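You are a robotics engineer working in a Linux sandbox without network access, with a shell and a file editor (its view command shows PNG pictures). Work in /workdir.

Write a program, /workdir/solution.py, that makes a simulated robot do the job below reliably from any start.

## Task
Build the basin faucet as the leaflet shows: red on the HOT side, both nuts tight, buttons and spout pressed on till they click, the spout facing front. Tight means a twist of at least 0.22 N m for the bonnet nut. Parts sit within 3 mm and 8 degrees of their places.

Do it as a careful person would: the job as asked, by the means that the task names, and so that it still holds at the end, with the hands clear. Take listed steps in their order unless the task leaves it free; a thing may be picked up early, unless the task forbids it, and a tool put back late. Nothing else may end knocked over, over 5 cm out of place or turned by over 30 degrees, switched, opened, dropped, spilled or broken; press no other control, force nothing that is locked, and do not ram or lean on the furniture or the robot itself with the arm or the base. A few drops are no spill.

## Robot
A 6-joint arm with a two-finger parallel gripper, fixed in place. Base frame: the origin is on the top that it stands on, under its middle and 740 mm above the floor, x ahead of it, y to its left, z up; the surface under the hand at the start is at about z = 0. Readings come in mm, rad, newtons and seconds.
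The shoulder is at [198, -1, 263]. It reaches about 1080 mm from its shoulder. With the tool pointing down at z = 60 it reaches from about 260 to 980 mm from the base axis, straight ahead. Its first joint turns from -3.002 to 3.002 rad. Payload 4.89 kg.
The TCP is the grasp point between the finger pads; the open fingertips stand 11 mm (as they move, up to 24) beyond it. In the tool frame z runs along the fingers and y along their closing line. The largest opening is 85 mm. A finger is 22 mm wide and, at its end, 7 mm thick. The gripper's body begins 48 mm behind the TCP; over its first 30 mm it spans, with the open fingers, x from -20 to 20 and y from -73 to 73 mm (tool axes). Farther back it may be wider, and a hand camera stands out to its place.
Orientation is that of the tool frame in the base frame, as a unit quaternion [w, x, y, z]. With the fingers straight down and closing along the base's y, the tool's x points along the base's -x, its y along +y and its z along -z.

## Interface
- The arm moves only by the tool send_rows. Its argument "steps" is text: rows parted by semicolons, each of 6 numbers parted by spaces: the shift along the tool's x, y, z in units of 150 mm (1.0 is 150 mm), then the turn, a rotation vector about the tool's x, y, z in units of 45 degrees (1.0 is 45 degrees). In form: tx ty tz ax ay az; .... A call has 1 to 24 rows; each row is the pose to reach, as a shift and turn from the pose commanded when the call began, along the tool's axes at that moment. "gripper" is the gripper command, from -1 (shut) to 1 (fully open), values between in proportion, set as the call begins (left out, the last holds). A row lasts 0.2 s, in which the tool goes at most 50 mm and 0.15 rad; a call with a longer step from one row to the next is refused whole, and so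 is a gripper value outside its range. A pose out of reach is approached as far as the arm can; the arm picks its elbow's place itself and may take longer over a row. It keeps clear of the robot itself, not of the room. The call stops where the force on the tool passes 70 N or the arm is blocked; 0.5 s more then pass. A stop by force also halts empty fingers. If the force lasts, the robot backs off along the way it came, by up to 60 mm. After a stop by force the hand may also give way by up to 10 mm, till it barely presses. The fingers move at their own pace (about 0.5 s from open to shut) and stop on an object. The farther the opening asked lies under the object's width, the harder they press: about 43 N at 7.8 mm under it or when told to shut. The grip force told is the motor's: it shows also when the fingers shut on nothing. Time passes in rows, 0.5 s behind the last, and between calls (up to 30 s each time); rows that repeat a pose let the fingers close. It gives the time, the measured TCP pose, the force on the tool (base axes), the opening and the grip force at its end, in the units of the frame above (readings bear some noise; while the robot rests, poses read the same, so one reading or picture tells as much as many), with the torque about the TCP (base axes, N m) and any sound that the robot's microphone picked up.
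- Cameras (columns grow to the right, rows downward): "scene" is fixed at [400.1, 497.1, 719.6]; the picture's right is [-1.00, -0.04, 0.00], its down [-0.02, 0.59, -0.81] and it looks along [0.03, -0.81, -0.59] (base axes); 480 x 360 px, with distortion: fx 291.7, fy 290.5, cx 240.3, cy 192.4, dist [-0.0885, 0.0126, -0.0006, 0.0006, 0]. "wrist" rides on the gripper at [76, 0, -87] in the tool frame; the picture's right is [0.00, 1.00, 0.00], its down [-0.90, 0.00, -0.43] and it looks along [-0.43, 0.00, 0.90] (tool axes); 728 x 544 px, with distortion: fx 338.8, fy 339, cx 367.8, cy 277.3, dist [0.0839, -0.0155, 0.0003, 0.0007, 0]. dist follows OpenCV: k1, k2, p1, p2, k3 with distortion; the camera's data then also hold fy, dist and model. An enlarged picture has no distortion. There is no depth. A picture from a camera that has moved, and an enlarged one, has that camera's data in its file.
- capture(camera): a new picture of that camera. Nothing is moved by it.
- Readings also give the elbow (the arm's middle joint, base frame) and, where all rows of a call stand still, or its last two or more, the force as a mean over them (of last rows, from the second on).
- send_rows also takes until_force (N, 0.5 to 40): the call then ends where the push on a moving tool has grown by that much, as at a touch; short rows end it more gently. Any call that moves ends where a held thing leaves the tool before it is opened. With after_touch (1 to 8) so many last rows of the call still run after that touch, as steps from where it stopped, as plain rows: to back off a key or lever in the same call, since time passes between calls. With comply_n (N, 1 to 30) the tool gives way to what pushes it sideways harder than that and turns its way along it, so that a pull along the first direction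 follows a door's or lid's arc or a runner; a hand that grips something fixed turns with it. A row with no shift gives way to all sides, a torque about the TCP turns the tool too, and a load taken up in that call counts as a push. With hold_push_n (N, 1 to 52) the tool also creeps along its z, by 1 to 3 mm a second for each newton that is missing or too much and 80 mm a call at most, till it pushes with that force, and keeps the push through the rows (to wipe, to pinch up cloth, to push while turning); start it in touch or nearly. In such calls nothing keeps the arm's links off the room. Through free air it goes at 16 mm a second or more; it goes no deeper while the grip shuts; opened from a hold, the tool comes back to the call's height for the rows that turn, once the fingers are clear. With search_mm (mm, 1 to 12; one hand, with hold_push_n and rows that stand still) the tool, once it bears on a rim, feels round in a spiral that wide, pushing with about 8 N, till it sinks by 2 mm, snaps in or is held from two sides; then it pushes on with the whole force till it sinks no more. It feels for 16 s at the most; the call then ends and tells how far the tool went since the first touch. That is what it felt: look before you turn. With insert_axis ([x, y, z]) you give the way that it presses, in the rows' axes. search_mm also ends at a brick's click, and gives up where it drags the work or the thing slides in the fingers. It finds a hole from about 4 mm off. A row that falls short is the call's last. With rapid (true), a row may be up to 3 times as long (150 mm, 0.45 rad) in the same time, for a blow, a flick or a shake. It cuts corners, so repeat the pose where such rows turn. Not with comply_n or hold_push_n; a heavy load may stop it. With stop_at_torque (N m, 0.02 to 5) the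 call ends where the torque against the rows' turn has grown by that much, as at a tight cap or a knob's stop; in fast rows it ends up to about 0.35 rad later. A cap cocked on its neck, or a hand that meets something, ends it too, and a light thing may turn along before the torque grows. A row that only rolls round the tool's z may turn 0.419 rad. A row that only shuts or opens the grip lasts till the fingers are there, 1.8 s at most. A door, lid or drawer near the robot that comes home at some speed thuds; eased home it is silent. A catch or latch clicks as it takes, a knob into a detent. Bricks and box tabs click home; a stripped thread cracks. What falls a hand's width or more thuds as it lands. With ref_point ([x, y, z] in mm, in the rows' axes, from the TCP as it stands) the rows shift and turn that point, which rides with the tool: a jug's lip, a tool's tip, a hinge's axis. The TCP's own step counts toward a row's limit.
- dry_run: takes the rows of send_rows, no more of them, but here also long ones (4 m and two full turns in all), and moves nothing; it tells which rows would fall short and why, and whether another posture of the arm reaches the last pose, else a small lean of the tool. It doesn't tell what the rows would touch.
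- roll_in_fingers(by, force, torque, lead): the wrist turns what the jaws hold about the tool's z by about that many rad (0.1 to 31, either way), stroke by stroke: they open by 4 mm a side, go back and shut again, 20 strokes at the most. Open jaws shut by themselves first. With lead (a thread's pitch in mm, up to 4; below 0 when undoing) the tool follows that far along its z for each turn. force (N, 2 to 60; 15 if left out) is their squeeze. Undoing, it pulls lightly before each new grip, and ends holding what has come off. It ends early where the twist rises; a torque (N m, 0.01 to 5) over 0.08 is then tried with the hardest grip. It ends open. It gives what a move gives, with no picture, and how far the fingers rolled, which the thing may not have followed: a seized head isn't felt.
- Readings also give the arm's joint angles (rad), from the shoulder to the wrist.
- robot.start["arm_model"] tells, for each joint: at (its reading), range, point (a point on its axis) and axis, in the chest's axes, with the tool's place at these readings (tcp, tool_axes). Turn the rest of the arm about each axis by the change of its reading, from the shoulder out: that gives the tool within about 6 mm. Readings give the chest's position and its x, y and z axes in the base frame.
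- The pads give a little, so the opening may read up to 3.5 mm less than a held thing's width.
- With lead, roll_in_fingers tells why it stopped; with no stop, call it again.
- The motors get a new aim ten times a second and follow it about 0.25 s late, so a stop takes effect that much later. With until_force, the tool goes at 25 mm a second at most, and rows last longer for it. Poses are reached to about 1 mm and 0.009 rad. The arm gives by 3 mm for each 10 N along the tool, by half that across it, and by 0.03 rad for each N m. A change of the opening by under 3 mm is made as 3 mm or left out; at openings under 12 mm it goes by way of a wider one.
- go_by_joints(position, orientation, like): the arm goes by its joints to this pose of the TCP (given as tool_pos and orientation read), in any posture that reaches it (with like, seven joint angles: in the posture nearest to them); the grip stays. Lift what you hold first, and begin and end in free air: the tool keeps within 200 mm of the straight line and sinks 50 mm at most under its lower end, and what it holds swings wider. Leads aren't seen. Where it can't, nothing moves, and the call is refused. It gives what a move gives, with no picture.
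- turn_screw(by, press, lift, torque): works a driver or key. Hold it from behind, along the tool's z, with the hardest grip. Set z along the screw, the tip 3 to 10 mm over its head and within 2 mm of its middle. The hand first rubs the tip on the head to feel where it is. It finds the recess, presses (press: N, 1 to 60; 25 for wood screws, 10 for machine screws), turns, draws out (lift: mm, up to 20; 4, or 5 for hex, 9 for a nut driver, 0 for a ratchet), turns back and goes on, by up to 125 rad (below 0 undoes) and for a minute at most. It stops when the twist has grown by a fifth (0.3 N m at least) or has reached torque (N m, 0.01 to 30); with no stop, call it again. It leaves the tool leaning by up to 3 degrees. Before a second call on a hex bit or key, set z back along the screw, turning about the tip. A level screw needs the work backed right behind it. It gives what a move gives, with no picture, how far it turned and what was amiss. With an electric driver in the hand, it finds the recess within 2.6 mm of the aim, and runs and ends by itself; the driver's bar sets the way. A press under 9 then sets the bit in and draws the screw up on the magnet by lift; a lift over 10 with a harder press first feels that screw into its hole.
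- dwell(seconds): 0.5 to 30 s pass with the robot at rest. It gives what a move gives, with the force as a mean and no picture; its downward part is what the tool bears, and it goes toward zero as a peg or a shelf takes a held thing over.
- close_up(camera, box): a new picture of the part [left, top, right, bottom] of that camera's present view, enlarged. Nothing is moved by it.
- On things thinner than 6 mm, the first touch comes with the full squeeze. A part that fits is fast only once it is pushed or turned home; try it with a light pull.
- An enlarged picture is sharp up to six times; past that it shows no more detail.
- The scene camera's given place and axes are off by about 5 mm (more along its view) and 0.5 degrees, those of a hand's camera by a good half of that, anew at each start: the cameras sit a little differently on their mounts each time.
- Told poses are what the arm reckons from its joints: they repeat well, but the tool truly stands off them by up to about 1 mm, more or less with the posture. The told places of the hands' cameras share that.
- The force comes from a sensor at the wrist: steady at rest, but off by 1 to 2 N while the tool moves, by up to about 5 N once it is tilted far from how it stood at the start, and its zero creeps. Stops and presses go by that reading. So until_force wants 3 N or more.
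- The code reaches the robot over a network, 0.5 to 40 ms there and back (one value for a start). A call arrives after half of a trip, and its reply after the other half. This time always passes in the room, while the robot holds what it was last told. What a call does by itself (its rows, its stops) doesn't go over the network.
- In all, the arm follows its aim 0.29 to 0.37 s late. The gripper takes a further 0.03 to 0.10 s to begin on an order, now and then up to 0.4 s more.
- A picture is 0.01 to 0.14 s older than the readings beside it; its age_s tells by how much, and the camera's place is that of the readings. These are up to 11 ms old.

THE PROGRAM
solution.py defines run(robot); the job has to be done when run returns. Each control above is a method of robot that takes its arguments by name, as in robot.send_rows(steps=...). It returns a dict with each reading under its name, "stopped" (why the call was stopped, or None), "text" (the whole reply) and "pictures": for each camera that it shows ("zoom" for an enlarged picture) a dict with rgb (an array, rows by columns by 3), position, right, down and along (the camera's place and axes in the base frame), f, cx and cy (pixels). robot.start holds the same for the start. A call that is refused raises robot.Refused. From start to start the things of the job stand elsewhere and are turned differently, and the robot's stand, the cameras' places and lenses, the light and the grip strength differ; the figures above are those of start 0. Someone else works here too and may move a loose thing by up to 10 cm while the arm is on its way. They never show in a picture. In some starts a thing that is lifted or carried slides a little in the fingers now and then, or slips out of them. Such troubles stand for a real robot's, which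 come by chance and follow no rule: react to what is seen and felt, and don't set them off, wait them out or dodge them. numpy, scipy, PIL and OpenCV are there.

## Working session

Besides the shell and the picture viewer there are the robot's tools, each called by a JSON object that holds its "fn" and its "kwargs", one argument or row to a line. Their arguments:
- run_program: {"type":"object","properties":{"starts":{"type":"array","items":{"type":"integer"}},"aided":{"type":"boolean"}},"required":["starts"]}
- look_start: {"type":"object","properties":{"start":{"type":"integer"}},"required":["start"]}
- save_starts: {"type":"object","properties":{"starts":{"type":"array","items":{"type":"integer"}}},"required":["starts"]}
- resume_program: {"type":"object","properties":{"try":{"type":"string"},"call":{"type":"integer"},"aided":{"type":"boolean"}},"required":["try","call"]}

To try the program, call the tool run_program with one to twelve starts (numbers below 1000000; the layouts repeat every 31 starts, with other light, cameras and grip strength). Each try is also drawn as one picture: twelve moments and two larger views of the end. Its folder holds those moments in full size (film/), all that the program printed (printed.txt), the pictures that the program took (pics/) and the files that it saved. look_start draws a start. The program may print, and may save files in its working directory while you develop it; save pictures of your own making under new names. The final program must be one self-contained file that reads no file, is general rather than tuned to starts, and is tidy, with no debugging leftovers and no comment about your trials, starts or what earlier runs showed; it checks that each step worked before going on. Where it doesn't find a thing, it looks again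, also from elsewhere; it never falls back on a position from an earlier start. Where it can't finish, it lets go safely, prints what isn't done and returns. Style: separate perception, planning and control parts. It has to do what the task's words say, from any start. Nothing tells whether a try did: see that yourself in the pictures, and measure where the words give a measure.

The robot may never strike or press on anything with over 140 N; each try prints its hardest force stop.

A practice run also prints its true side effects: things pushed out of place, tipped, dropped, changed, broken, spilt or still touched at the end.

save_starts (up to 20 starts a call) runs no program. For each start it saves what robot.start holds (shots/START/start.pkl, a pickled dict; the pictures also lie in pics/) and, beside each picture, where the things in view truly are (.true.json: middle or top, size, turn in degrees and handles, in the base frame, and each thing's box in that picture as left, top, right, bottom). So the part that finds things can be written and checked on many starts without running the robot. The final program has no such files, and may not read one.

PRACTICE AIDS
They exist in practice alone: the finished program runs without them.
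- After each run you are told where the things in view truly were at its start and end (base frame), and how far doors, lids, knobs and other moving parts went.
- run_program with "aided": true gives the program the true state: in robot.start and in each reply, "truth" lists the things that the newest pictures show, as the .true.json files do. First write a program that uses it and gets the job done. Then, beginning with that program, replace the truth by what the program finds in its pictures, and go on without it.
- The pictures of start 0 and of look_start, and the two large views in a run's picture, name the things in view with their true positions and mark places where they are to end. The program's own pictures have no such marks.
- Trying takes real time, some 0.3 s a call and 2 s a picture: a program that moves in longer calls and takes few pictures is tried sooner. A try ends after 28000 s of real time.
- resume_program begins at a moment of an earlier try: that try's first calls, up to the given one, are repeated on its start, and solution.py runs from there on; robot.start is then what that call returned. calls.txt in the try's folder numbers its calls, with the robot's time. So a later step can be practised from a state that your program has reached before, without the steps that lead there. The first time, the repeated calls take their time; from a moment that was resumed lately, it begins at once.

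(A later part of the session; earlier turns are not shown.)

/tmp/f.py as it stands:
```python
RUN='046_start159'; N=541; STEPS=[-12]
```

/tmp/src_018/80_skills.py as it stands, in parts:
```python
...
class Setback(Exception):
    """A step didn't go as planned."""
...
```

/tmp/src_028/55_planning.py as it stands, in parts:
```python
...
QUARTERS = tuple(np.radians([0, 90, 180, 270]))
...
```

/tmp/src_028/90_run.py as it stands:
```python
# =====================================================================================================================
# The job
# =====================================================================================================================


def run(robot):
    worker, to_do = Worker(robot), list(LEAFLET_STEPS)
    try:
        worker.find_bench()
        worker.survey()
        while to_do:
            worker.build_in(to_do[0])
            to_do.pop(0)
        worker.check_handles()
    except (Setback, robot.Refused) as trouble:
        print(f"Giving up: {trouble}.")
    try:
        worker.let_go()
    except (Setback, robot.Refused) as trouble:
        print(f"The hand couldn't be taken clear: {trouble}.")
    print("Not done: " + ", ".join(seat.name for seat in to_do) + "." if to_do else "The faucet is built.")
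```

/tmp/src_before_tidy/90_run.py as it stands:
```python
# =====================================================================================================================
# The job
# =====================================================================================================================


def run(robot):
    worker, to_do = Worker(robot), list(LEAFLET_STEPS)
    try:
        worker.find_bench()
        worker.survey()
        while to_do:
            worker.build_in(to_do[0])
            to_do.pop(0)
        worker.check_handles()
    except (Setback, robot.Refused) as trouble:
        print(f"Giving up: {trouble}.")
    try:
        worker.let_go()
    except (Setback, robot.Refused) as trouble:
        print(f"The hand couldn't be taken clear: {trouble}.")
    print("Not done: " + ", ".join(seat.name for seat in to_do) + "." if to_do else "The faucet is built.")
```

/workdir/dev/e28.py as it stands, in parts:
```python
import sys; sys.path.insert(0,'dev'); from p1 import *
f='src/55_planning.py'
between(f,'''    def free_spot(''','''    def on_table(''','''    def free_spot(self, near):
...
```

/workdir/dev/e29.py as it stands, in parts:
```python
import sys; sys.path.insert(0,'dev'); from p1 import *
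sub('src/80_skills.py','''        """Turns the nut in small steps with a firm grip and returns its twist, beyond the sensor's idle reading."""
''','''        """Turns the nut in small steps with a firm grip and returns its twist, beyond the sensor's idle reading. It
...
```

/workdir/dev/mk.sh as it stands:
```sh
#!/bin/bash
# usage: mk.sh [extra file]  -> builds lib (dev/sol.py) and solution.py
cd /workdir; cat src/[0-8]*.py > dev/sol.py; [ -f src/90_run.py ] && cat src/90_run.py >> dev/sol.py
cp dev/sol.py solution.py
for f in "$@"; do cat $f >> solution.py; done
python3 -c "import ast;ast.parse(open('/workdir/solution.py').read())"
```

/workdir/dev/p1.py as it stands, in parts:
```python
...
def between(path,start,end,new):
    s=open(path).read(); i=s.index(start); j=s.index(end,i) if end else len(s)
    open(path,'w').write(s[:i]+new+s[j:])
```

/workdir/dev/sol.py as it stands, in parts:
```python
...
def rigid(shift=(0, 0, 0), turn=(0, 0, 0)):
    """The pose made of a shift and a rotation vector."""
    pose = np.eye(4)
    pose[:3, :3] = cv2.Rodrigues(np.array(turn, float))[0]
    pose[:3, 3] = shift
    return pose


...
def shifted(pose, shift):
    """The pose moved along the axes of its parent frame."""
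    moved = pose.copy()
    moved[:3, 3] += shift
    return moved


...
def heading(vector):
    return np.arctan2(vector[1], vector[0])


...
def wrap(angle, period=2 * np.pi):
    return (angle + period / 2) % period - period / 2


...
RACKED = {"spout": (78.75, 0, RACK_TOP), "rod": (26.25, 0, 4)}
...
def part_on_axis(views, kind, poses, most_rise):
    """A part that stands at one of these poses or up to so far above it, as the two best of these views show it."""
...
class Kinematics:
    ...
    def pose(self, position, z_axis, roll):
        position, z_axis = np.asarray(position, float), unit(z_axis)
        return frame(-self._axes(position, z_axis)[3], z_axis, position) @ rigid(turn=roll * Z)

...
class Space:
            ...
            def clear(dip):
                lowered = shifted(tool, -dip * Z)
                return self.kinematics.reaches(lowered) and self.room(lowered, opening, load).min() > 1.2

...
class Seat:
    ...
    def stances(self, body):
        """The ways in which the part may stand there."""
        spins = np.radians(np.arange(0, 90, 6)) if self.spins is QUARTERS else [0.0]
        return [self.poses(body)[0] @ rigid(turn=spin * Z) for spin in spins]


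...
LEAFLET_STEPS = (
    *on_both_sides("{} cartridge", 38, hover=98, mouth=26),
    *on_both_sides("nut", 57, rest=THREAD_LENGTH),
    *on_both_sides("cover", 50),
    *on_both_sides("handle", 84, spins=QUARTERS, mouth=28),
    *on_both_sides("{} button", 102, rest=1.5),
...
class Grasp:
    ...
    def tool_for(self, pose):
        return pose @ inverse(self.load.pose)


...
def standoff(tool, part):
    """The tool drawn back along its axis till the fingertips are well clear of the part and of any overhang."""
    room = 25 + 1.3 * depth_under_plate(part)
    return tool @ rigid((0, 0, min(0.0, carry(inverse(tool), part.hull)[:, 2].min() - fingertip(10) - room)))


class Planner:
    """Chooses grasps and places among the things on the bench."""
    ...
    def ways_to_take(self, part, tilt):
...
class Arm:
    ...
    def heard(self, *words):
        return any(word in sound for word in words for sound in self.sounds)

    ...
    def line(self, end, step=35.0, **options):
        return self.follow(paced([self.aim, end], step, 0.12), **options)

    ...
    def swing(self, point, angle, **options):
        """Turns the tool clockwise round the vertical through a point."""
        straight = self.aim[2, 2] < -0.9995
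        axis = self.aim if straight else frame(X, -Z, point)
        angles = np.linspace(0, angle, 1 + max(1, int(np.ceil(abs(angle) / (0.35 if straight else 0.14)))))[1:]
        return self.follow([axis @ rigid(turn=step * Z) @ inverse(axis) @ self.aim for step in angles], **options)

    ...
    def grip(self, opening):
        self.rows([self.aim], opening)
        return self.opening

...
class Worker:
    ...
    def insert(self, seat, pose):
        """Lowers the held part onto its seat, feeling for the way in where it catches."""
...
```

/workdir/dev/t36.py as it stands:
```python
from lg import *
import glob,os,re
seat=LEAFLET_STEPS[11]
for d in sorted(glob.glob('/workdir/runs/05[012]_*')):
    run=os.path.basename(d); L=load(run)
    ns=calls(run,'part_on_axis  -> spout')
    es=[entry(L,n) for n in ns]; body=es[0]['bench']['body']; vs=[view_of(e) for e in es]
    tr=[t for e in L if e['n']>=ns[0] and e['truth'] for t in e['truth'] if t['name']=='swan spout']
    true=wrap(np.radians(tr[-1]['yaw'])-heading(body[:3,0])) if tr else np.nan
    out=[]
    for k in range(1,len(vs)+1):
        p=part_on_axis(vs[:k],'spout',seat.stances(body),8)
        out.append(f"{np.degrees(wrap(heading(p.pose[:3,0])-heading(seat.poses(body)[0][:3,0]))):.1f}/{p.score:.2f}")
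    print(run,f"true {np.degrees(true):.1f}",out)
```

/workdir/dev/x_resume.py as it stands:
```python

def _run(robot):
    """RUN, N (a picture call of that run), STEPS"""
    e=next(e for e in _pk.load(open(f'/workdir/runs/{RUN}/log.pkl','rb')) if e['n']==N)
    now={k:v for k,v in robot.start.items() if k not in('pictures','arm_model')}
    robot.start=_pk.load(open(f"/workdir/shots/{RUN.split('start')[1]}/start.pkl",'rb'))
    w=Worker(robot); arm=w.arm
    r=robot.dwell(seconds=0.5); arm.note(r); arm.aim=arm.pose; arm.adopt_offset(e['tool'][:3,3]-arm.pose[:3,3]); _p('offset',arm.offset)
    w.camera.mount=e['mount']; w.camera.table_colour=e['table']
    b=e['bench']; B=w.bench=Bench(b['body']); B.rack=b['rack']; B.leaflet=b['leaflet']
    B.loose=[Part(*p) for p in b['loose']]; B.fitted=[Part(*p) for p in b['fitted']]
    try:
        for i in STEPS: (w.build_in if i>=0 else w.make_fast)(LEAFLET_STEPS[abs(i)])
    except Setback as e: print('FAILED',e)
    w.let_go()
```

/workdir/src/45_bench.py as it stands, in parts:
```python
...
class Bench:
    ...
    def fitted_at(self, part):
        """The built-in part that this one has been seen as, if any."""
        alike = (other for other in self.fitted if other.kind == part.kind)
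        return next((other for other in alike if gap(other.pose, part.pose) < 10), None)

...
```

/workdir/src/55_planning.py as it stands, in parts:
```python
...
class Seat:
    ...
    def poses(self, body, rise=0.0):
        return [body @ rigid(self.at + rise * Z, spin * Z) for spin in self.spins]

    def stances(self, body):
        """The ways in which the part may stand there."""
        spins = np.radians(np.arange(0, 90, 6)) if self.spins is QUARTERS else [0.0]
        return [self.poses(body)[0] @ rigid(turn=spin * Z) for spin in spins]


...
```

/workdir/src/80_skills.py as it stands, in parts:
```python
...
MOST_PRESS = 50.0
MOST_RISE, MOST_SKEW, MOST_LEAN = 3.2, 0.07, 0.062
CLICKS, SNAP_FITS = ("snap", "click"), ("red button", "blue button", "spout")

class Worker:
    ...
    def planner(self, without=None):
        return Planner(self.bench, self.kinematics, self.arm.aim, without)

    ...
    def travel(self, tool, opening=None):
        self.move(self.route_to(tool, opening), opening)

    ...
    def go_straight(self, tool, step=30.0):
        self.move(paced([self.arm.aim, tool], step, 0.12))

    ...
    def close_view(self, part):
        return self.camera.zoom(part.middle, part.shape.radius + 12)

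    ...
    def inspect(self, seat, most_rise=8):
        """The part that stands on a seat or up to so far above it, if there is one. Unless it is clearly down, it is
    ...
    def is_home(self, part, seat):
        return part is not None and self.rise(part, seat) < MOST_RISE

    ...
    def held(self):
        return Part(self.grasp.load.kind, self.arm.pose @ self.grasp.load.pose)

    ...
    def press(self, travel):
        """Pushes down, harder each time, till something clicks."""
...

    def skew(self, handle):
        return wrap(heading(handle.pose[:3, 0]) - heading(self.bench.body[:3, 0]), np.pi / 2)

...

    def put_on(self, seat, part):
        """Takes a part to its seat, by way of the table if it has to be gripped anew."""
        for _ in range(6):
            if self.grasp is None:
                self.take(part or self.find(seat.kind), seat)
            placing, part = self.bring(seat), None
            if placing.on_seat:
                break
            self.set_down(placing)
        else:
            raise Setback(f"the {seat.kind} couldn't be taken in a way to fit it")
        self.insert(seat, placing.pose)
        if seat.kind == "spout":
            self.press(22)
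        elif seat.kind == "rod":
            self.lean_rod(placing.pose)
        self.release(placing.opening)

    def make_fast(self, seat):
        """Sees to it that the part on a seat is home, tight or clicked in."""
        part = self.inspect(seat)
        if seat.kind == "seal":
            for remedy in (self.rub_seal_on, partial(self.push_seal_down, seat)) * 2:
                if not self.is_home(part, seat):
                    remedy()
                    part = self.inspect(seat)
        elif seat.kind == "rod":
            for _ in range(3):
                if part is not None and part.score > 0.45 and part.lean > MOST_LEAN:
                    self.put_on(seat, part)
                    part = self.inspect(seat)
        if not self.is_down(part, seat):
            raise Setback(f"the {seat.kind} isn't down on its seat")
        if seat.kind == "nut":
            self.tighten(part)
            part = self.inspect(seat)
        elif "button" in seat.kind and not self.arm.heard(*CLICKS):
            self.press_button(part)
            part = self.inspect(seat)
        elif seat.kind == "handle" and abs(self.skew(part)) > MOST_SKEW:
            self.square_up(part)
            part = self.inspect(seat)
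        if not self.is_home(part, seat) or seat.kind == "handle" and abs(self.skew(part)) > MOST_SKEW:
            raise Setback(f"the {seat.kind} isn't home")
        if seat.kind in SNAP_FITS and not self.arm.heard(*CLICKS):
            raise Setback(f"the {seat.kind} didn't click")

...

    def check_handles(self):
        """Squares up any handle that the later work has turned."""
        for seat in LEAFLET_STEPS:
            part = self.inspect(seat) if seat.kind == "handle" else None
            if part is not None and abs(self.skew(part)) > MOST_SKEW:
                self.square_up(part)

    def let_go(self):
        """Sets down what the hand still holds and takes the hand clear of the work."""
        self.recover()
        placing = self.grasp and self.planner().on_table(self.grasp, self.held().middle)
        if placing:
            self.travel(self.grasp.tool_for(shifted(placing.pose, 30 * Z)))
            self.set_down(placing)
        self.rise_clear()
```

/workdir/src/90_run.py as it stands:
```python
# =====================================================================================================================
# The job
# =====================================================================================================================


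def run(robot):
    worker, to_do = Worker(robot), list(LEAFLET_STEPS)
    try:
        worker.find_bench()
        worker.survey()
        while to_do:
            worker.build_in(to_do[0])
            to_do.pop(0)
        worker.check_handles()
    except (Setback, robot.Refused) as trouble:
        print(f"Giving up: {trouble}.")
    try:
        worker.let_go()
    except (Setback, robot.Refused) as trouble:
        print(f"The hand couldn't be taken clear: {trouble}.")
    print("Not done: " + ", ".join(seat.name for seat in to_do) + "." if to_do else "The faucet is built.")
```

```bash
cd /workdir; cat > dev/e30.py <<'E'
import sys; sys.path.insert(0,'dev'); from p1 import *
sub('src/55_planning.py','''        spins = np.radians(np.arange(0, 90, 6)) if self.spins is QUARTERS else [0.0]
        return [self.poses(body)[0] @ rigid(turn=spin * Z) for spin in spins]
''','''        spins = {"handle": range(0, 90, 6), "spout": range(-24, 25, 3)}.get(self.kind, [0])
        return [self.poses(body)[0] @ rigid(turn=spin * Z) for spin in np.radians(spins)]
''')
E
python3 dev/e30.py; dev/mk.sh dev/dbg.py; cd dev; time python3 t36.py; tail -3 ../runs/052_start191/calls.txt; grep -c . ../runs/052_start191/calls.txt; tail -12 ../runs/052_start191/trace.txt | cut -c1-150
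```

```text
050_start152 true 1.1 ['0.7/0.53']
050_start165 true 0.9 ['0.9/0.52']
050_start167 true -0.2 ['-0.3/0.62']
050_start168 true 1.1 ['0.9/0.52']
050_start169 true -0.1 ['0.1/0.60']
050_start174 true 1.3 ['1.5/0.55']
051_start175 true -0.1 ['0.3/0.61']
051_start176 true 0.1 ['-0.3/0.58']
051_start177 true 0.1 ['0.0/0.61']
051_start178 true 0.2 ['0.1/0.60']
051_start179 true -0.8 ['-0.4/0.57']
051_start180 true -0.2 ['-0.4/0.62']
051_start181 true 0.0 ['0.1/0.60']
051_start182 true 0.0 ['-0.1/0.58']
051_start183 true 0.2 ['0.4/0.61']
051_start184 true -0.0 ['0.1/0.63']
051_start185 true -0.0 ['0.2/0.58']
051_start186 true 0.3 ['0.0/0.60']
052_start187 true 0.2 ['-0.1/0.63']
052_start188 true -0.0 ['-0.1/0.61']
052_start189 true -0.1 ['-0.3/0.57']
052_start190 true 0.0 ['0.0/0.51']
052_start191 true 4.9 ['4.6/0.59', '4.6/0.58', '4.6/0.58', '4.6/0.57']
052_start192 true 0.2 ['0.1/0.65']
052_start193 true 0.0 ['0.0/0.62']
052_start194 true -0.1 ['0.3/0.61']
052_start195 true 0.1 ['-0.4/0.47']
052_start196 true -0.0 ['-0.2/0.62']
052_start197 true -0.9 ['-0.5/0.51']
052_start198 true -0.1 ['-0.5/0.63']
457 784.0 s close_up
458 786.4 s send_rows
459 788.2 s send_rows
459
[450 769s]    truth [('t seal', (0.3, -6.1), 50.0, 0, 125.0), ('ft rod', (-1.6, 19.0), 28.0, 1, 120.0)]
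[453 777s]    truth [('t seal', (0.3, -6.1), 50.0, 0, 125.0), ('ft rod', (-1.6, 19.0), 28.0, 1, 120.0)]
[453 777s] inspect lift rod -> rod@[ 0.4 18.  29.1] lean1.8 q0.61 
[453 777s] build_in lift rod -> None (4.4s)
[455 781s]    truth [('handle', (-51.7, 0.1), 84.0, 0, 90.0), ('et nut', (-51.7, 0.1), 57.0, 0, 5.0), ('button', (-51.7, 0.2), 102.0, 0, -161.0)]
[455 781s] part_on_axis  -> handle@[-51.6   0.   84.6] lean0.2 q0.53 
[455 781s] inspect handle on the HOT side -> handle@[-51.6   0.   84.6] lean0.2 q0.53 
[455 781s] skew handle@[-51.6   0.   84.6] lean0.2 q0.53 -> -0.00 
[457 784s]    truth [(' cover', (52.3, 0.8), 50.0, 0, 21.0), ('et nut', (52.3, -0.2), 57.0, 0, 168.0), ('button', (52.3, -0.1), 102.0, 0, -12.0)]
[457 784s] part_on_axis  -> handle@[52.  -0.9 84.7] lean0.2 q0.50 
[457 784s] inspect handle on the COLD side -> handle@[52.  -0.9 84.7] lean0.2 q0.50 
[457 784s] skew handle@[52.  -0.9 84.7] lean0.2 q0.50 -> 0.01 
real	2m5.414s
user	2m7.929s
sys	0m1.090s
```

```bash
cd /workdir; cat > dev/e31.py <<'E'
import sys; sys.path.insert(0,'dev'); from p1 import *
between('src/80_skills.py','    def skew(self, handle):','    def put_on(self','''    def skew(self, part):
        return wrap(heading(part.pose[:3, 0]) - heading(self.bench.body[:3, 0]), np.pi / 2)

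    def is_askew(self, part):
        return part is not None and abs(self.skew(part)) > MOST_SKEW.get(part.kind, np.inf)

    def square_up(self, part):
        """Turns a fitted handle or the spout till it is square to the body."""
        arm, grasps = self.arm, self.planner(self.bench.fitted_at(part)).ways_to_take(part, 0.0)
        if not grasps:
            raise Setback(f"there is no room to turn the {part.kind}")
        tool = grasps[0].tool_for(part.pose)
        self.travel(standoff(tool, part), grasps[0].opening)
        arm.line(tool, 5, until_force=6)
        arm.grip(0)
        arm.swing(part.pose[:3, 3], self.skew(part), stop_at_torque=0.3)
        arm.grip(grasps[0].opening)
        self.go_straight(standoff(arm.aim, part))

''')
sub('src/80_skills.py','''        elif seat.kind == "handle" and abs(self.skew(part)) > MOST_SKEW:
''','''        elif self.is_askew(part):
''')
sub('src/80_skills.py','''        if not self.is_home(part, seat) or seat.kind == "handle" and abs(self.skew(part)) > MOST_SKEW:
''','''        if not self.is_home(part, seat) or self.is_askew(part):
''')
sub('src/80_skills.py','''MOST_RISE, MOST_SKEW, MOST_LEAN = 3.2, 0.07, 0.062
''','''MOST_RISE, MOST_LEAN = 3.2, 0.062
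MOST_SKEW = {"handle": 0.07, "spout": 0.05}
''')
between('src/80_skills.py','    def check_handles(self):','    def let_go','''    def check_squareness(self):
        """Squares up what the later work has turned."""
        for seat in LEAFLET_STEPS:
            part = self.inspect(seat) if seat.kind in MOST_SKEW else None
            if self.is_askew(part):
                self.square_up(part)

''')
sub('src/90_run.py','check_handles','check_squareness')
E
python3 dev/e31.py; echo "RUN='052_start191'; N=457; STEPS=[]" > /tmp/f.py; sed 's/    w.let_go()/    w.check_squareness(); w.inspect(LEAFLET_STEPS[11]); w.let_go()/' dev/x_resume.py > dev/x_sq.py; dev/mk.sh dev/dbg.py /tmp/f.py dev/x_sq.py; grep -n "def fitted_at" -A6 src/45_bench.py
```

```text
122:    def fitted_at(self, part):
123-        """The built-in part that this one has been seen as, if any."""
124-        alike = (other for other in self.fitted if other.kind == part.kind)
125-        return next((other for other in alike if gap(other.pose, part.pose) < 10), None)
126-
127-    def forget(self, part):
128-        self.loose = [other for other in self.loose if other is not part]
```

{"fn": "resume_program", "kwargs": {
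  "try": "052_start191",
  "call": 459,
  "aided": true
}}

```text
start 191: the program ran to its end; ended at 885 s after 31 calls; force stops 0; side effects: none; picture: runs/054_start191/film.png
truly, at the start (base frame, mm): valve cartridge middle [376.0, -353.0, 37.0], turned 149.0 degrees; trim cover middle [223.0, -347.0, 17.0], turned 77.0 degrees; cross handle middle [374.0, -155.0, 9.0], turned 150.0 degrees; valve cartridge middle [939.0, -183.0, 37.0], turned 109.0 degrees; trim cover middle [112.0, -462.0, 17.0], turned -9.0 degrees; cross handle middle [260.0, -566.0, 9.0], turned 80.0 degrees; spout seal middle [610.0, -283.0, 5.0], turned 67.0 degrees; lift rod middle [643.0, -357.0, 63.0], turned 169.0 degrees; bonnet nut middle [656.0, -217.0, 7.0], turned 16.0 degrees; bonnet nut middle [761.0, -220.0, 7.0], turned -169.0 degrees; swan spout middle [583.0, -389.0, 98.0], turned -11.0 degrees; valve rack middle [669.0, -362.0, 22.0], turned 169.0 degrees
truly, at the end (base frame, mm): trim cover middle [502.0, -260.0, 67.0], turned 107.0 degrees; cross handle middle [398.0, -260.0, 93.0], turned -179.0 degrees; trim cover middle [398.0, -261.0, 67.0], turned 21.0 degrees; cross handle middle [502.0, -260.0, 93.0], turned 90.0 degrees; spout seal middle [450.0, -254.0, 55.0], turned 125.0 degrees; lift rod middle [452.0, -279.0, 87.0], turned 120.0 degrees; index button middle [502.0, -260.0, 110.0], turned -161.0 degrees; index button middle [398.0, -260.0, 110.0], turned -12.0 degrees; swan spout middle [447.0, -215.0, 137.0], turned -175.0 degrees
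```

```bash
cd /workdir; cut -c1-230 runs/054_start191/trace.txt | grep -v "truth"; cat runs/054_start191/printed.txt
```

```text
[1 789s]    dwel 1 {'seconds': 0.5} [ 397.8 -261.2  360.2] j6 2.398 F [-0.1, 0.1, -1.4] Mz -0.01 w 60.4 g 0.0 
[1 789s] offset [   0.01    0.63 -193.6 ]
[3 792s] part_on_axis  -> handle@[-51.7   0.9  84.7] lean0.1 q0.33 
[5 798s] part_on_axis  -> handle@[-51.8   0.6  84.2] lean0.1 q0.32 (1.6s)
[7 804s] part_on_axis  -> handle@[-51.7   0.5  84.3] lean0.2 q0.38 (2.2s)
[7 804s] inspect handle on the HOT side -> handle@[-51.7   0.5  84.3] lean0.2 q0.38 (5.1s)
[7 804s] skew handle@[-51.7   0.5  84.3] lean0.2 q0.38 -> 0.01 
[9 809s] part_on_axis  -> handle@[51.7 -0.  86.2] lean0.2 q0.24 
[12 818s] part_on_axis  -> handle@[51.9  0.1 84.5] lean0.2 q0.37 
[14 823s] part_on_axis  -> handle@[51.9  0.1 84.5] lean0.2 q0.37 (2.2s)
[14 823s] inspect handle on the COLD side -> handle@[51.9  0.1 84.5] lean0.2 q0.37 (5.0s)
[14 823s] skew handle@[51.9  0.1 84.5] lean0.2 q0.37 -> 0.00 
[16 830s] part_on_axis  -> spout@[-0.2 -6.1 65.6] lean0.4 q0.48 (3.7s)
[18 838s] part_on_axis  -> spout@[-0.3 -5.9 65. ] lean0.2 q0.44 (6.7s)
[21 852s] part_on_axis  -> spout@[-0.5 -5.4 60.7] lean0.6 q0.51 (9.7s)
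[21 852s] inspect spout -> spout@[-0.5 -5.4 60.7] lean0.6 q0.51 (20.4s)
[21 852s] skew spout@[-0.5 -5.4 60.7] lean0.6 q0.51 -> 0.06 
[23 870s]    send 19 {'until_force': 6} [  0.6  -8.4 179. ] j6 -2.51 F [0.1, -0.4, -0.6] Mz 0.01 w 34.4 g 0.1 
[24 871s]    send 1 {'gripper': -1.0} [  0.6  -8.4 179. ] j6 -2.51 F [0.1, -0.4, -0.8] Mz 0.02 w 0.0 g 27.5 
[24 871s] skew spout@[-0.5 -5.4 60.7] lean0.6 q0.51 -> 0.06 
[25 872s]    send 2 {'stop_at_torque': 0.3} [  0.6  -8.4 178.9] j6 -2.445 F [0.1, -0.2, -0.5] Mz 0.01 w 0.0 g 27.1 
[26 873s]    send 1 {'gripper': -0.2} [  0.6  -8.4 178.9] j6 -2.445 F [0.2, -0.1, -0.4] Mz 0.02 w 34.0 g 0.0 
[27 874s] square_up spout@[-0.5 -5.4 60.7] lean0.6 q0.51 -> None 
[29 879s] part_on_axis  -> spout@[-0.1 -5.4 61.7] lean1.6 q0.45 (3.1s)
[29 879s] inspect spout -> spout@[-0.1 -5.4 61.7] lean1.6 q0.45 (3.2s)
```

{"fn": "resume_program", "kwargs": {
  "try": "052_start191",
  "call": 457,
  "aided": true
}}

```text
start 191: the program ran to its end; ended at 826 s after 18 calls; force stops 0; side effects: none; picture: runs/055_start191/film.png
truly, at the start (base frame, mm): valve cartridge middle [376.0, -353.0, 37.0], turned 149.0 degrees; trim cover middle [223.0, -347.0, 17.0], turned 77.0 degrees; cross handle middle [374.0, -155.0, 9.0], turned 150.0 degrees; valve cartridge middle [939.0, -183.0, 37.0], turned 109.0 degrees; trim cover middle [112.0, -462.0, 17.0], turned -9.0 degrees; cross handle middle [260.0, -566.0, 9.0], turned 80.0 degrees; spout seal middle [610.0, -283.0, 5.0], turned 67.0 degrees; lift rod middle [643.0, -357.0, 63.0], turned 169.0 degrees; bonnet nut middle [656.0, -217.0, 7.0], turned 16.0 degrees; bonnet nut middle [761.0, -220.0, 7.0], turned -169.0 degrees; swan spout middle [583.0, -389.0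, 98.0], turned -11.0 degrees; valve rack middle [669.0, -362.0, 22.0], turned 169.0 degrees
truly, at the end (base frame, mm): trim cover middle [502.0, -260.0, 67.0], turned 107.0 degrees; cross handle middle [398.0, -260.0, 93.0], turned -179.0 degrees; trim cover middle [398.0, -261.0, 67.0], turned 21.0 degrees; cross handle middle [502.0, -260.0, 93.0], turned 90.0 degrees; spout seal middle [450.0, -254.0, 55.0], turned 125.0 degrees; lift rod middle [452.0, -279.0, 87.0], turned 120.0 degrees; index button middle [502.0, -260.0, 110.0], turned -161.0 degrees; index button middle [398.0, -260.0, 110.0], turned -12.0 degrees; swan spout middle [447.0, -215.0, 137.0], turned -175.0 degrees; valve rack middle [669.0, -362.0, 22.0], turned 169.0 degrees
```

```bash
cd /workdir; d=$(ls -d runs/* | tail -1); echo $d; cut -c1-230 $d/trace.txt | grep -v "truth"; cat $d/printed.txt
```

```text
runs/055_start191
[1 785s]    dwel 1 {'seconds': 0.5} [ 397.7 -260.9  166.7] j6 2.398 F [-1.2, 0.2, -0.6] Mz -0.01 w 60.4 g 0.1 
[1 785s] offset [ 0.11  0.33 -0.1 ]
[3 788s] part_on_axis  -> handle@[-51.7   0.   84.5] lean0.2 q0.53 
[3 788s] inspect handle on the HOT side -> handle@[-51.7   0.   84.5] lean0.2 q0.53 
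[3 788s] skew handle@[-51.7   0.   84.5] lean0.2 q0.53 -> -0.00 
[5 790s] part_on_axis  -> handle@[51.7 -0.8 84.4] lean0.3 q0.51 
[5 790s] inspect handle on the COLD side -> handle@[51.7 -0.8 84.4] lean0.3 q0.51 
[5 790s] skew handle@[51.7 -0.8 84.4] lean0.3 q0.51 -> 0.01 
[7 793s] part_on_axis  -> spout@[ 0.  -5.8 58.9] lean0.3 q0.56 (3.0s)
[7 793s] inspect spout -> spout@[ 0.  -5.8 58.9] lean0.3 q0.56 (3.1s)
[7 793s] skew spout@[ 0.  -5.8 58.9] lean0.3 q0.56 -> 0.08 
[10 811s]    send 19 {'until_force': 6} [  0.2  -9.2 176.7] j6 -2.517 F [0.1, -0.7, -0.3] Mz 0.0 w 34.4 g 0.1 
[11 812s]    send 1 {'gripper': -1.0} [  0.5  -9.1 176.9] j6 -2.517 F [-1.8, -0.5, 0.2] Mz -0.01 w 16.0 g 37.1 
[11 812s] skew spout@[ 0.  -5.8 58.9] lean0.3 q0.56 -> 0.08 
[12 813s]    send 2 {'stop_at_torque': 0.3} [  0.6  -8.5 176.7] j6 -2.452 F [-0.6, -0.8, -1.2] Mz 0.01 w 16.0 g 36.8 stopped in row 2: the torque grew by the amount asked; the commanded pose is now the measured one
[13 814s]    send 1 {'gripper': -0.2} [  0.6  -8.5 176.7] j6 -2.452 F [0.1, 0.2, -1.3] Mz 0.01 w 34.0 g 0.1 
[14 815s] square_up spout@[ 0.  -5.8 58.9] lean0.3 q0.56 -> None 
[16 820s] part_on_axis  -> spout@[-0.3 -5.7 58.9] lean0.2 q0.54 (2.7s)
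[16 820s] inspect spout -> spout@[-0.3 -5.7 58.9] lean0.2 q0.54 (2.9s)
```

```bash
cd /workdir; for d in runs/04[0-9]_* runs/05[012]_*; do awk -v d=$(basename $d) '/bring spout -> Placing.*seat1/{on=1; s=""} on&&/ send /{ if(match($0,/search_mm.: [0-9]/)) s=s" S" substr($0,RSTART+12,1); else if(match($0,/until_force.: [0-9]+/)) {s=s" u" substr($0,RSTART+14,RLENGTH-14)} else if(/hold_push/) s=s" H"; if(/heard: (snap|click)/) {match($0,/\[ *-?[0-9.]+ +-?[0-9.]+ +[0-9.]+ *\] j6/); print d, s; on=0}}' $d/trace.txt 2>/dev/null; done | awk '{$1="";print}' | sort | uniq -c | sort -rn
```

```text
     28  u5 u12 u20
     15  u5 u12 u20 u30
      8  u5 u12
      3  u5 u7 S2 u12 u12
      2  u5 u7 S2 u12 u12 u20
      1  u5 u7 u12 u20
      1  u5 u7 S2 u12 u12 u20 u30
      1  u5 u7 S2 u12 S3 u12 u12
```

```bash
cd /workdir; sed -n 195,293p src/10_shapes.py; grep -n "SPIGOT\|GUIDE_AT" src/00_head.py src/10_shapes.py | head
```

```text
def button_shape(colour):
    return Shape(Turned((0, 9, "any"), (4.3, 9), (4.3, 1.1, None, CREASE), (5.4, 0, colour, CREASE),
                        (9, 0, None, CREASE), (9, 10, None, CREASE), (8.5, 13.5), (5, 14.7), (0, 15.2)), spacing=0.8)


def handle_shape():
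    hub = Turned((4.3, 0, "white", CREASE), (10.5, 0), (10.5, 17), (9.5, 18), (4.3, 18, "any", CREASE))
    arms = [Turned((0, 9, "white"), (3.8, 9), (5.7, 23.5), (5.7, 26), (3.3, 28.5), (0, 28.5),
                   pose=frame(Z, level(k * np.pi / 2), 9.5 * Z)) for k in range(4)]
    return Shape(hub, *arms)


BEND = [(40 - 40 * np.cos(angle), 0, 106 + 40 * np.sin(angle)) for angle in np.linspace(0, np.pi, 9)]


def spout_shape(girth=1.0, material="chrome"):
    socket = Turned((7.8 * girth, 0, material), (12.5 * girth, 0), (12.5 * girth, 24, None, CREASE),
                    (9.5 * girth, 34, None, CREASE), (7.8 * girth, 34))
    nozzle = Turned((0, 0, material), (10 * girth, 0), (10 * girth, 12, None, CREASE), (0, 12), pose=rigid((80, 0, 86)))
    return Shape(socket, nozzle, Pipe([(0, 0, 34), *BEND, (80, 0, 98)], 8 * girth, material), spacing=2.0)


BOSS_X = {"red": -52.0, "blue": 52.0}
PLATE_TOP, BOSS_TOP, SPIGOT_TOP, GUIDE_TOP = 50.0, 64.0, 78.0, 55.0
SPIGOT_AT, GUIDE_AT = (0.0, -6.0), (0.0, 18.0)
THREAD_PITCH, THREAD_LENGTH = 1.5, 4.5

# The body's x runs from HOT to COLD, its y to the back.
BODY = Shape(
    Slab(160, 54, 28, PLATE_TOP, "any", rounding=28),
    *(Turned((9.5, 40, "any"), (13.3, 40), (13.3, PLATE_TOP, "brass"), (13.3, BOSS_TOP - 1), (12.5, BOSS_TOP),
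             (9.5, BOSS_TOP, "any", CREASE), pose=rigid((x, 0, 0))) for x in BOSS_X.values()),
    Turned((0, 40, "brass"), (7.5, 40), (7.5, SPIGOT_TOP - 1.2), (6.3, SPIGOT_TOP), (0, SPIGOT_TOP),
           pose=rigid((*SPIGOT_AT, 0))))
RACK = Shape(
    Slab(210, 55, 0, 22, "wood"),
    *(Turned((9.5, 21.9, "any"), (10, 21.9), (10, 22), (9.5, 22, None, CREASE), pose=rigid((x, 0, 0)))
      for x in (-78.75, -26.25)))
RACK_TOP = 22.0
RACKED = {"spout": (78.75, 0, RACK_TOP), "rod": (26.25, 0, 4)}

KNOB_PROFILE = ((4.5, 100), (5.8, 102), (6.5, 112), (6.5, 115), (4, 118, None, CREASE), (0, 118))
KNOB = Shape(Turned((0, 100, "chrome"), *KNOB_PROFILE), spacing=0.7)

SHAPES = {
    "red cartridge": cartridge_shape("red"),
    "blue cartridge": cartridge_shape("blue"),
    "nut": Shape(Turned((13.5, 0, "brass", CREASE), (18, 0), (18, 13.3), (17.3, 14), (9, 14, "any", CREASE),
                        (9, 7), (13.5, 7))),
    "cover": Shape(Turned((0, 26, "any"), (20, 22), (20, 0, None, CREASE), (22.5, 0), (22.5, 24), (21.6, 27.8),
                          (19, 31, "white"), (15.1, 33.2), (10.5, 34), (9, 34, "any", CREASE), (9, 33.5, "dark"),
                          (0, 33.5))),
    "handle": handle_shape(),
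    "red button": button_shape("red"),
    "blue button": button_shape("blue"),
    "seal": Shape(Turned((7.8, 1, "rubber"), (8.8, 0), (11.5, 0), (12.5, 1), (12.5, 8), (11.5, 9), (8.8, 9),
                         (7.8, 8)), spacing=1.0),
    "spout": spout_shape(),
    "rod": Shape(Turned((0, 0, "chrome"), (2, 0), (2, 100), *KNOB_PROFILE)),
}
# Lying chrome mirrors the table along its sides, so that only a bright core of it shows.
CORES = {"spout": spout_shape(0.7, "white"),
         "rod": Shape(Turned((0, 0, "white"), (1.4, 0), (1.4, 101), (4.2, 102), (4.6, 115), (2.8, 117.5), (0, 117.5)))}
# Points along their axes, each with the radius there.
SPINES = {"spout": np.array([(0, 0, z, 12.5 if z < 25 else 8) for z in (2, 4, 8, 14, 22, *range(36, 100, 10))]
                            + [(*point, 8) for point in BEND] + [(80, 0, z, 10) for z in (96, 92, 88)]),
          "rod": np.array([(0, 0, z, 2 if z < 100 else 6) for z in (2, *range(4, 99, 7), *range(103, 116, 2))])}
# How far a part's axis leans, in degrees, in each way that it can lie other than standing.
TOPPLED_LEANS = {"red cartridge": (82, 100), "blue cartridge": (82, 100), "red button": (90, 180),
                 "blue button": (90, 180), "nut": (90, 180), "cover": (90, 180), "handle": (), "seal": (90,),
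                 "rod": (87.5,), "spout": (91.5, -91.5)}

MOST_OPENING, FINGER_BOXES, CAMERA_AT = 85.0, 10, (76, 0, -87)


def fingertip(opening):
    """How far the fingertips stand beyond the TCP."""
    return float(np.sqrt(57.15 ** 2 - (opening / 2 - 5) ** 2) - 32.5)


@cache
def hand_boxes(opening):
    """The hand as boxes in the tool frame, each by its lowest and highest corner: pads, finger links, the rest."""
    tip, inner = fingertip(opening), opening / 2
    finger = [((-11, inner, tip - 37.5), (11, inner + 7, tip)),
              ((-7, inner + 7, tip - 38), (7, inner + 13, tip - 7)),
              ((-14, inner + 1, tip - 47), (14, inner + 14, tip - 38)),
              ((-14, inner + 10, tip - 62), (14, inner + 33, tip - 43)),
              ((-20, min(inner, 8), -60), (20, inner + 36, tip - 58))]
    mirrored = [((a[0], -b[1], a[2]), (b[0], -a[1], b[2])) for a, b in finger]
    rest = [((-20, -74, -98), (20, 74, -48)), ((-38, -38, -200), (38, 38, -98)), ((-58, -15, -121), (-33, 15, -79)),
            ((38, -15, -124), (100, 15, -81))]
    return np.array([box for pair in zip(finger, mirrored) for box in pair] + rest, float)


def box_corners(box):
    return lattice(*box.T)


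src/10_shapes.py:218:PLATE_TOP, BOSS_TOP, SPIGOT_TOP, GUIDE_TOP = 50.0, 64.0, 78.0, 55.0
src/10_shapes.py:219:SPIGOT_AT, GUIDE_AT = (0.0, -6.0), (0.0, 18.0)
src/10_shapes.py:227:    Turned((0, 40, "brass"), (7.5, 40), (7.5, SPIGOT_TOP - 1.2), (6.3, SPIGOT_TOP), (0, SPIGOT_TOP),
src/10_shapes.py:228:           pose=rigid((*SPIGOT_AT, 0))))
```

```bash
cd /workdir; cat > dev/e32.py <<'E'
import sys; sys.path.insert(0,'dev'); from p1 import *
between('src/80_skills.py','    def skew(self, part):','    def put_on(self','''    def skew(self, part):
        return wrap(heading(part.pose[:3, 0]) - heading(self.bench.body[:3, 0]), np.pi / 2)

    def is_askew(self, part):
        """Whether a handle or the spout is turned from the way that the leaflet shows, or the rod tips across."""
        if part is not None and part.kind == "rod":
            return part.score > 0.45 and part.lean > MOST_LEAN
        return part is not None and part.kind in ("handle", "spout") and abs(self.skew(part)) > MOST_SKEW

    def square_up(self, handle):
        """Turns a fitted handle till its arms are square to the body."""
        arm, grasps = self.arm, self.planner(self.bench.fitted_at(handle)).ways_to_take(handle, 0.0)
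        if not grasps:
            raise Setback("there is no room to turn the handle")
        tool = grasps[0].tool_for(handle.pose)
        self.travel(shifted(tool, 50 * Z), grasps[0].opening)
        arm.line(tool, 5, until_force=6)
        arm.grip(grasps[0].width - 3)
        arm.swing(handle.middle, self.skew(handle), stop_at_torque=0.3)
        arm.grip(grasps[0].opening)
        self.go_straight(shifted(arm.aim, 50 * Z))

    def face_front(self, seat):
        """Turns the held spout on its spigot till it is seen to face front, for once it has clicked it is fixed."""
        for _ in range(3):
            spout = part_on_axis([self.close_view(self.held())], seat.kind, seat.stances(self.bench.body), 6)
            if spout.score < 0.4 or abs(self.skew(spout)) < MOST_SKEW / 3 or self.arm.heard(*CLICKS):
                return
            self.arm.swing(spout.pose[:3, 3], self.skew(spout), stop_at_torque=0.3)

''')
sub('src/80_skills.py','''MOST_RISE, MOST_LEAN = 3.2, 0.062
MOST_SKEW = {"handle": 0.07, "spout": 0.05}
''','''MOST_RISE, MOST_SKEW, MOST_LEAN = 3.2, 0.07, 0.062
''')
sub('src/80_skills.py','''        if seat.kind == "spout":
            self.press(22)
''','''        if seat.kind == "spout":
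            self.face_front(seat)
            self.press(22)
''')
sub('src/80_skills.py','''        elif seat.kind == "rod":
            for _ in range(3):
                if part is not None and part.score > 0.45 and part.lean > MOST_LEAN:
                    self.put_on(seat, part)
''','''        elif seat.kind in RACKED:
            for _ in range(3):
                if self.is_askew(part):
                    self.arm.sounds.clear()
                    self.put_on(seat, part)
''')
sub('src/80_skills.py','''        elif self.is_askew(part):
''','''        elif seat.kind == "handle" and self.is_askew(part):
''')
sub('src/80_skills.py','''        if not self.is_home(part, seat) or self.is_askew(part):
''','''        if not self.is_home(part, seat) or seat.kind != "rod" and self.is_askew(part):
''')
between('src/80_skills.py','    def check_squareness(self):','    def let_go','''    def check_handles(self):
        """Squares up any handle that the later work has turned."""
        for seat in LEAFLET_STEPS:
            part = self.inspect(seat) if seat.kind == "handle" else None
            if self.is_askew(part):
                self.square_up(part)

''')
sub('src/90_run.py','check_squareness','check_handles')
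E
python3 dev/e32.py; echo "RUN='052_start191'; N=419; STEPS=[-11]" > /tmp/f.py; dev/mk.sh dev/dbg.py /tmp/f.py dev/x_resume.py
```

```text
(no output)
```

{"fn": "resume_program", "kwargs": {
  "try": "052_start191",
  "call": 419,
  "aided": true
}}

```text
start 191: the program ran to its end; ended at 777 s after 24 calls; force stops 0; side effects: none; picture: runs/056_start191/film.png
truly, at the start (base frame, mm): valve cartridge middle [376.0, -353.0, 37.0], turned 149.0 degrees; trim cover middle [223.0, -347.0, 17.0], turned 77.0 degrees; cross handle middle [374.0, -155.0, 9.0], turned 150.0 degrees; valve cartridge middle [939.0, -183.0, 37.0], turned 109.0 degrees; trim cover middle [112.0, -462.0, 17.0], turned -9.0 degrees; cross handle middle [260.0, -566.0, 9.0], turned 80.0 degrees; spout seal middle [610.0, -283.0, 5.0], turned 67.0 degrees; lift rod middle [643.0, -357.0, 63.0], turned 169.0 degrees; bonnet nut middle [656.0, -217.0, 7.0], turned 16.0 degrees; bonnet nut middle [761.0, -220.0, 7.0], turned -169.0 degrees; swan spout middle [583.0, -389.0, 98.0], turned -11.0 degrees; valve rack middle [669.0, -362.0, 22.0], turned 169.0 degrees
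truly, at the end (base frame, mm): trim cover middle [502.0, -260.0, 67.0], turned 107.0 degrees; cross handle middle [398.0, -260.0, 93.0], turned -179.0 degrees; trim cover middle [398.0, -261.0, 67.0], turned 21.0 degrees; cross handle middle [502.0, -260.0, 93.0], turned 90.0 degrees; spout seal middle [450.0, -254.0, 55.0], turned 125.0 degrees; lift rod middle [643.0, -359.0, 63.0], turned 169.0 degrees; index button middle [502.0, -260.0, 110.0], turned -161.0 degrees; index button middle [398.0, -260.0, 110.0], turned -12.0 degrees; swan spout middle [449.0, -215.0, 137.0], turned -179.0 degrees; valve rack middle [669.0, -362.0, 22.0], turned 169.0 degrees; leaflet middle [542.0, -589.0, 133.0], turned -178.0 degrees
```

```bash
cd /workdir; d=$(ls -d runs/* | tail -1); echo $d; cut -c1-230 $d/trace.txt ; cat $d/printed.txt
```

```text
runs/056_start191
[1 720s]    dwel 1 {'seconds': 0.5} [ 449.3 -215.9  277.3] j6 1.997 F [0.1, -0.4, -1.1] Mz -0.01 w 60.0 g 0.1 
[1 720s] offset [0.21 0.23 0.  ]
[2 721s]    send 2 {'gripper': 0.41} [ -0.4 -44.4 277.1] j6 1.997 F [0.2, -0.2, -0.6] Mz 0.0 w 60.0 g 0.1 
[3 721s]    truth [(' spout', (3.2, -44.9), 59.0, 0, -175.0)]
[3 721s] part_on_axis  -> spout@[-0. -6. 60.] lean0.5 q0.53 (3.0s)
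[3 721s] inspect spout -> spout@[-0. -6. 60.] lean0.5 q0.53 (3.1s)
[3 721s] skew spout@[-0. -6. 60.] lean0.5 q0.53 -> 0.10 
[3 721s] grasps spout@[-0. -6. 60.] lean0.5 q0.53 spout -> [Grasp(c1.0 o34 w16 fit1 tilt0 [  3.     0.   118.07]), Grasp(c2.4 o34 w16 fit1 tilt0 [ -3.     0.   118.07])] 
[7 733s]    truth [('t seal', (0.3, -6.1), 50.0, 0, 125.0)]
[7 733s] pinpoint  -> spout@[-0.  -5.6 60. ] lean0.5 q0.64 
[8 735s]    send 2  [ -0.9 -10.3 262.9] j6 -2.517 F [-0.1, -0.1, -0.2] Mz 0.01 w 34.0 g 0.1 
[9 739s]    send 19 {'until_force': 6} [ -0.8  -9.6 177.8] j6 -2.519 F [-0.1, 0.2, -0.5] Mz 0.01 w 34.0 g 0.0 
[10 740s]    send 1 {'gripper': -1.0} [  0.4  -9.5 178.2] j6 -2.519 F [-4.1, 0.2, 0.6] Mz 0.0 w 16.0 g 36.7 
[11 740s]    truth [('t seal', (0.3, -6.1), 50.0, 0, 125.0)]
[11 740s] fit_in_hand  -> spout@[-0.3 -6.1 59.9] lean0.2 q0.59 
[11 740s] fit_slipped  -> spout@[-0.3 -6.5 59.5] lean0.2 q0.59 (5.5s)
[11 740s] check_load 3.50 -> True (6.1s)
[12 748s]    send 4  [ -0.2  -9.8 209.9] j6 -2.519 F [-0.1, -0.4, -2.5] Mz -0.01 w 16.0 g 36.6 heard: pop
[14 749s]    truth [('t seal', (0.3, -6.1), 50.0, 0, 125.0)]
[14 749s] fit_in_hand  -> spout@[  1.1  -6.9 145.5] lean0.6 q0.67 
[14 749s] fit_slipped  -> spout@[  1.2  -7.4 143.9] lean0.6 q0.66 (5.5s)
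[14 749s] check_load  -> True (6.2s)
[15 756s]    send 2  [  0.2  -8.6 263.5] j6 -2.452 F [-0.3, 0.2, -2.7] Mz -0.02 w 16.0 g 36.8 
[15 756s] bring spout -> Placing(c0.0 o34 seat1 [ 0. -6. 59.]) (6.2s)
[16 762s]    send 24 {'until_force': 5} [  0.4  -9.4 179.3] j6 -2.452 F [0.4, -0.3, -0.4] Mz 0.01 w 16.0 g 36.6 stopped in row 24: touch
[17 762s]    truth [('t seal', (0.3, -6.1), 50.0, 0, 125.0)]
[17 762s] part_on_axis  -> spout@[-0.5 -6.3 61. ] lean0.7 q0.66 (3.0s)
[17 762s] skew spout@[-0.5 -6.3 61. ] lean0.7 q0.66 -> 0.01 
[18 766s]    send 12 {'until_force': 12} [  0.1  -9.1 179.3] j6 -2.45 F [0.1, 0.0, 0.9] Mz 0.02 w 16.0 g 37.0 stopped in row 4: touch
[19 768s]    send 13 {'until_force': 20} [  0.4  -9.4 178.1] j6 -2.449 F [0.9, 2.0, -2.5] Mz -0.02 w 16.0 g 36.7 heard: snap | stopped in row 5: touch
[20 769s]    send 1 {'gripper': -0.2} [  0.2  -9.4 179.2] j6 -2.449 F [0.2, 0.0, -1.1] Mz 0.0 w 34.0 g 0.1 
[22 770s]    truth [('t seal', (0.3, -6.1), 50.0, 0, 125.0)]
[22 770s] part_on_axis  -> spout@[-0.1 -6.2 59. ] lean0.3 q0.57 (4.1s)
[22 770s] inspect spout -> spout@[-0.1 -6.2 59. ] lean0.3 q0.57 (4.2s)
[22 770s] skew spout@[-0.1 -6.2 59. ] lean0.3 q0.57 -> 0.02 
[22 770s] skew spout@[-0.1 -6.2 59. ] lean0.3 q0.57 -> 0.02 
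[22 770s] skew spout@[-0.1 -6.2 59. ] lean0.3 q0.57 -> 0.02 
```

```bash
cd /workdir; cat > /tmp/f.py <<'E'
RUN='052_start191'; N=384; STEPS=[11,12]
_pl=Planner.placing
def _plc(self,g,s,n):
    p=_pl(self,g,s,n)
    if p and p.on_seat and s.kind=='spout': p.pose=p.pose@rigid(turn=-0.14*Z)
    return p
Planner.placing=_plc
E
dev/mk.sh dev/dbg.py /tmp/f.py dev/x_resume.py
```

```text
(no output)
```

{"fn": "resume_program", "kwargs": {
  "try": "052_start191",
  "call": 384,
  "aided": true
}}

```text
start 191: the program ran to its end; ended at 762 s after 69 calls; force stops 0; side effects: none; picture: runs/057_start191/film.png
truly, at the start (base frame, mm): valve cartridge middle [376.0, -353.0, 37.0], turned 149.0 degrees; trim cover middle [223.0, -347.0, 17.0], turned 77.0 degrees; cross handle middle [374.0, -155.0, 9.0], turned 150.0 degrees; valve cartridge middle [939.0, -183.0, 37.0], turned 109.0 degrees; trim cover middle [112.0, -462.0, 17.0], turned -9.0 degrees; cross handle middle [260.0, -566.0, 9.0], turned 80.0 degrees; spout seal middle [610.0, -283.0, 5.0], turned 67.0 degrees; lift rod middle [643.0, -357.0, 63.0], turned 169.0 degrees; bonnet nut middle [656.0, -217.0, 7.0], turned 16.0 degrees; bonnet nut middle [761.0, -220.0, 7.0], turned -169.0 degrees; swan spout middle [583.0, -389.0, 98.0], turned -11.0 degrees; valve rack middle [669.0, -362.0, 22.0], turned 169.0 degrees
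truly, at the end (base frame, mm): trim cover middle [502.0, -260.0, 67.0], turned 107.0 degrees; cross handle middle [398.0, -260.0, 93.0], turned -179.0 degrees; trim cover middle [398.0, -261.0, 67.0], turned 21.0 degrees; cross handle middle [502.0, -260.0, 93.0], turned 90.0 degrees; spout seal middle [450.0, -254.0, 55.0], turned 125.0 degrees; lift rod middle [452.0, -278.0, 87.0], turned 169.0 degrees; index button middle [502.0, -260.0, 110.0], turned -161.0 degrees; index button middle [398.0, -260.0, 110.0], turned -12.0 degrees; swan spout middle [448.0, -215.0, 137.0], turned -176.0 degrees; valve rack middle [669.0, -362.0, 22.0], turned 169.0 degrees; leaflet middle [542.0, -589.0, 133.0], turned -178.0 degrees
```

```bash
cd /workdir; d=$(ls -d runs/* | tail -1); echo $d; cut -c1-200 $d/trace.txt | grep -v truth | sed -n '/bring spout/,/build_in spout/p' ; cat $d/printed.txt
```

```text
runs/057_start191
[20 655s] bring spout -> Placing(c0.3 o34 seat1 [ 0. -6. 59.]) (5.6s)
[21 660s]    send 24 {'until_force': 5} [ -0.1  -8.9 197.6] j6 -2.309 F [0.0, -0.2, 0.4] Mz 0.01 w 16.0 g 37.0 stopped in row 19: touch
[22 661s]    send 7 {'until_force': 7} [ -0.2  -8.8 197.6] j6 -2.309 F [0.1, 0.0, 0.2] Mz 0.01 w 16.0 g 36.5 stopped in row 3: touch
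[23 678s]    send 3 {'hold_push_n': 12, 'search_mm': 2} [ -1.7  -9.6 197.1] j6 -2.279 F [-3.1, -0.1, 7.2] Mz 0.01 w 16.0 g 37.4 the tool went since the first touch: [1.5, 0.7, -0.4]
[24 679s]    send 7 {'until_force': 12} [ -1.7  -9.2 196.5] j6 -2.299 F [-0.7, -0.1, -0.2] Mz 0.01 w 16.0 g 37.1 stopped in row 3: touch
[25 687s]    send 3 {'hold_push_n': 12, 'search_mm': 3} [ -0.9 -11.  178.4] j6 -2.314 F [-1.0, -0.1, -0.2] Mz 0.01 w 16.0 g 36.9 the tool went since the first touch: [-1.8, 0.8, -18.1] | stopped in ro
[26 688s]    send 3 {'until_force': 12} [ -1.2 -10.6 178.2] j6 -2.313 F [-2.2, 1.2, 9.4] Mz 0.0 w 16.0 g 36.7 
[27 688s] part_on_axis  -> spout@[-0.5 -6.4 60.7] lean0.3 q0.55 (2.7s)
[27 688s] skew spout@[-0.5 -6.4 60.7] lean0.3 q0.55 -> -0.15 
[27 688s] skew spout@[-0.5 -6.4 60.7] lean0.3 q0.55 -> -0.15 
[28 692s]    send 2 {'stop_at_torque': 0.3} [ -1.1 -10.6 178.2] j6 -2.461 F [-3.5, 2.1, 10.3] Mz -0.02 w 16.0 g 37.0 
[29 692s] part_on_axis  -> spout@[-0.4 -6.4 61. ] lean0.4 q0.55 (2.6s)
[29 692s] skew spout@[-0.4 -6.4 61. ] lean0.4 q0.55 -> 0.02 
[30 696s]    send 12 {'until_force': 12} [ -0.1 -10.2 177. ] j6 -2.464 F [-4.7, -2.3, -3.1] Mz 0.01 w 16.0 g 36.5 heard: snap | stopped in row 4: touch
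[31 698s]    send 1 {'gripper': -0.2} [  0.3 -10.2 176.9] j6 -2.466 F [0.2, -0.2, -1.0] Mz 0.0 w 34.0 g 0.1 
[33 699s] part_on_axis  -> spout@[ 0.  -6.2 58.7] lean0.2 q0.62 (3.2s)
[33 699s] inspect spout -> spout@[ 0.  -6.2 58.7] lean0.2 q0.62 (3.3s)
[33 699s] skew spout@[ 0.  -6.2 58.7] lean0.2 q0.62 -> 0.07 
[33 699s] skew spout@[ 0.  -6.2 58.7] lean0.2 q0.62 -> 0.07 
[33 699s] skew spout@[ 0.  -6.2 58.7] lean0.2 q0.62 -> 0.07 
[33 699s] skew spout@[ 0.  -6.2 58.7] lean0.2 q0.62 -> 0.07 
[33 699s] build_in spout -> None (25.2s)
```

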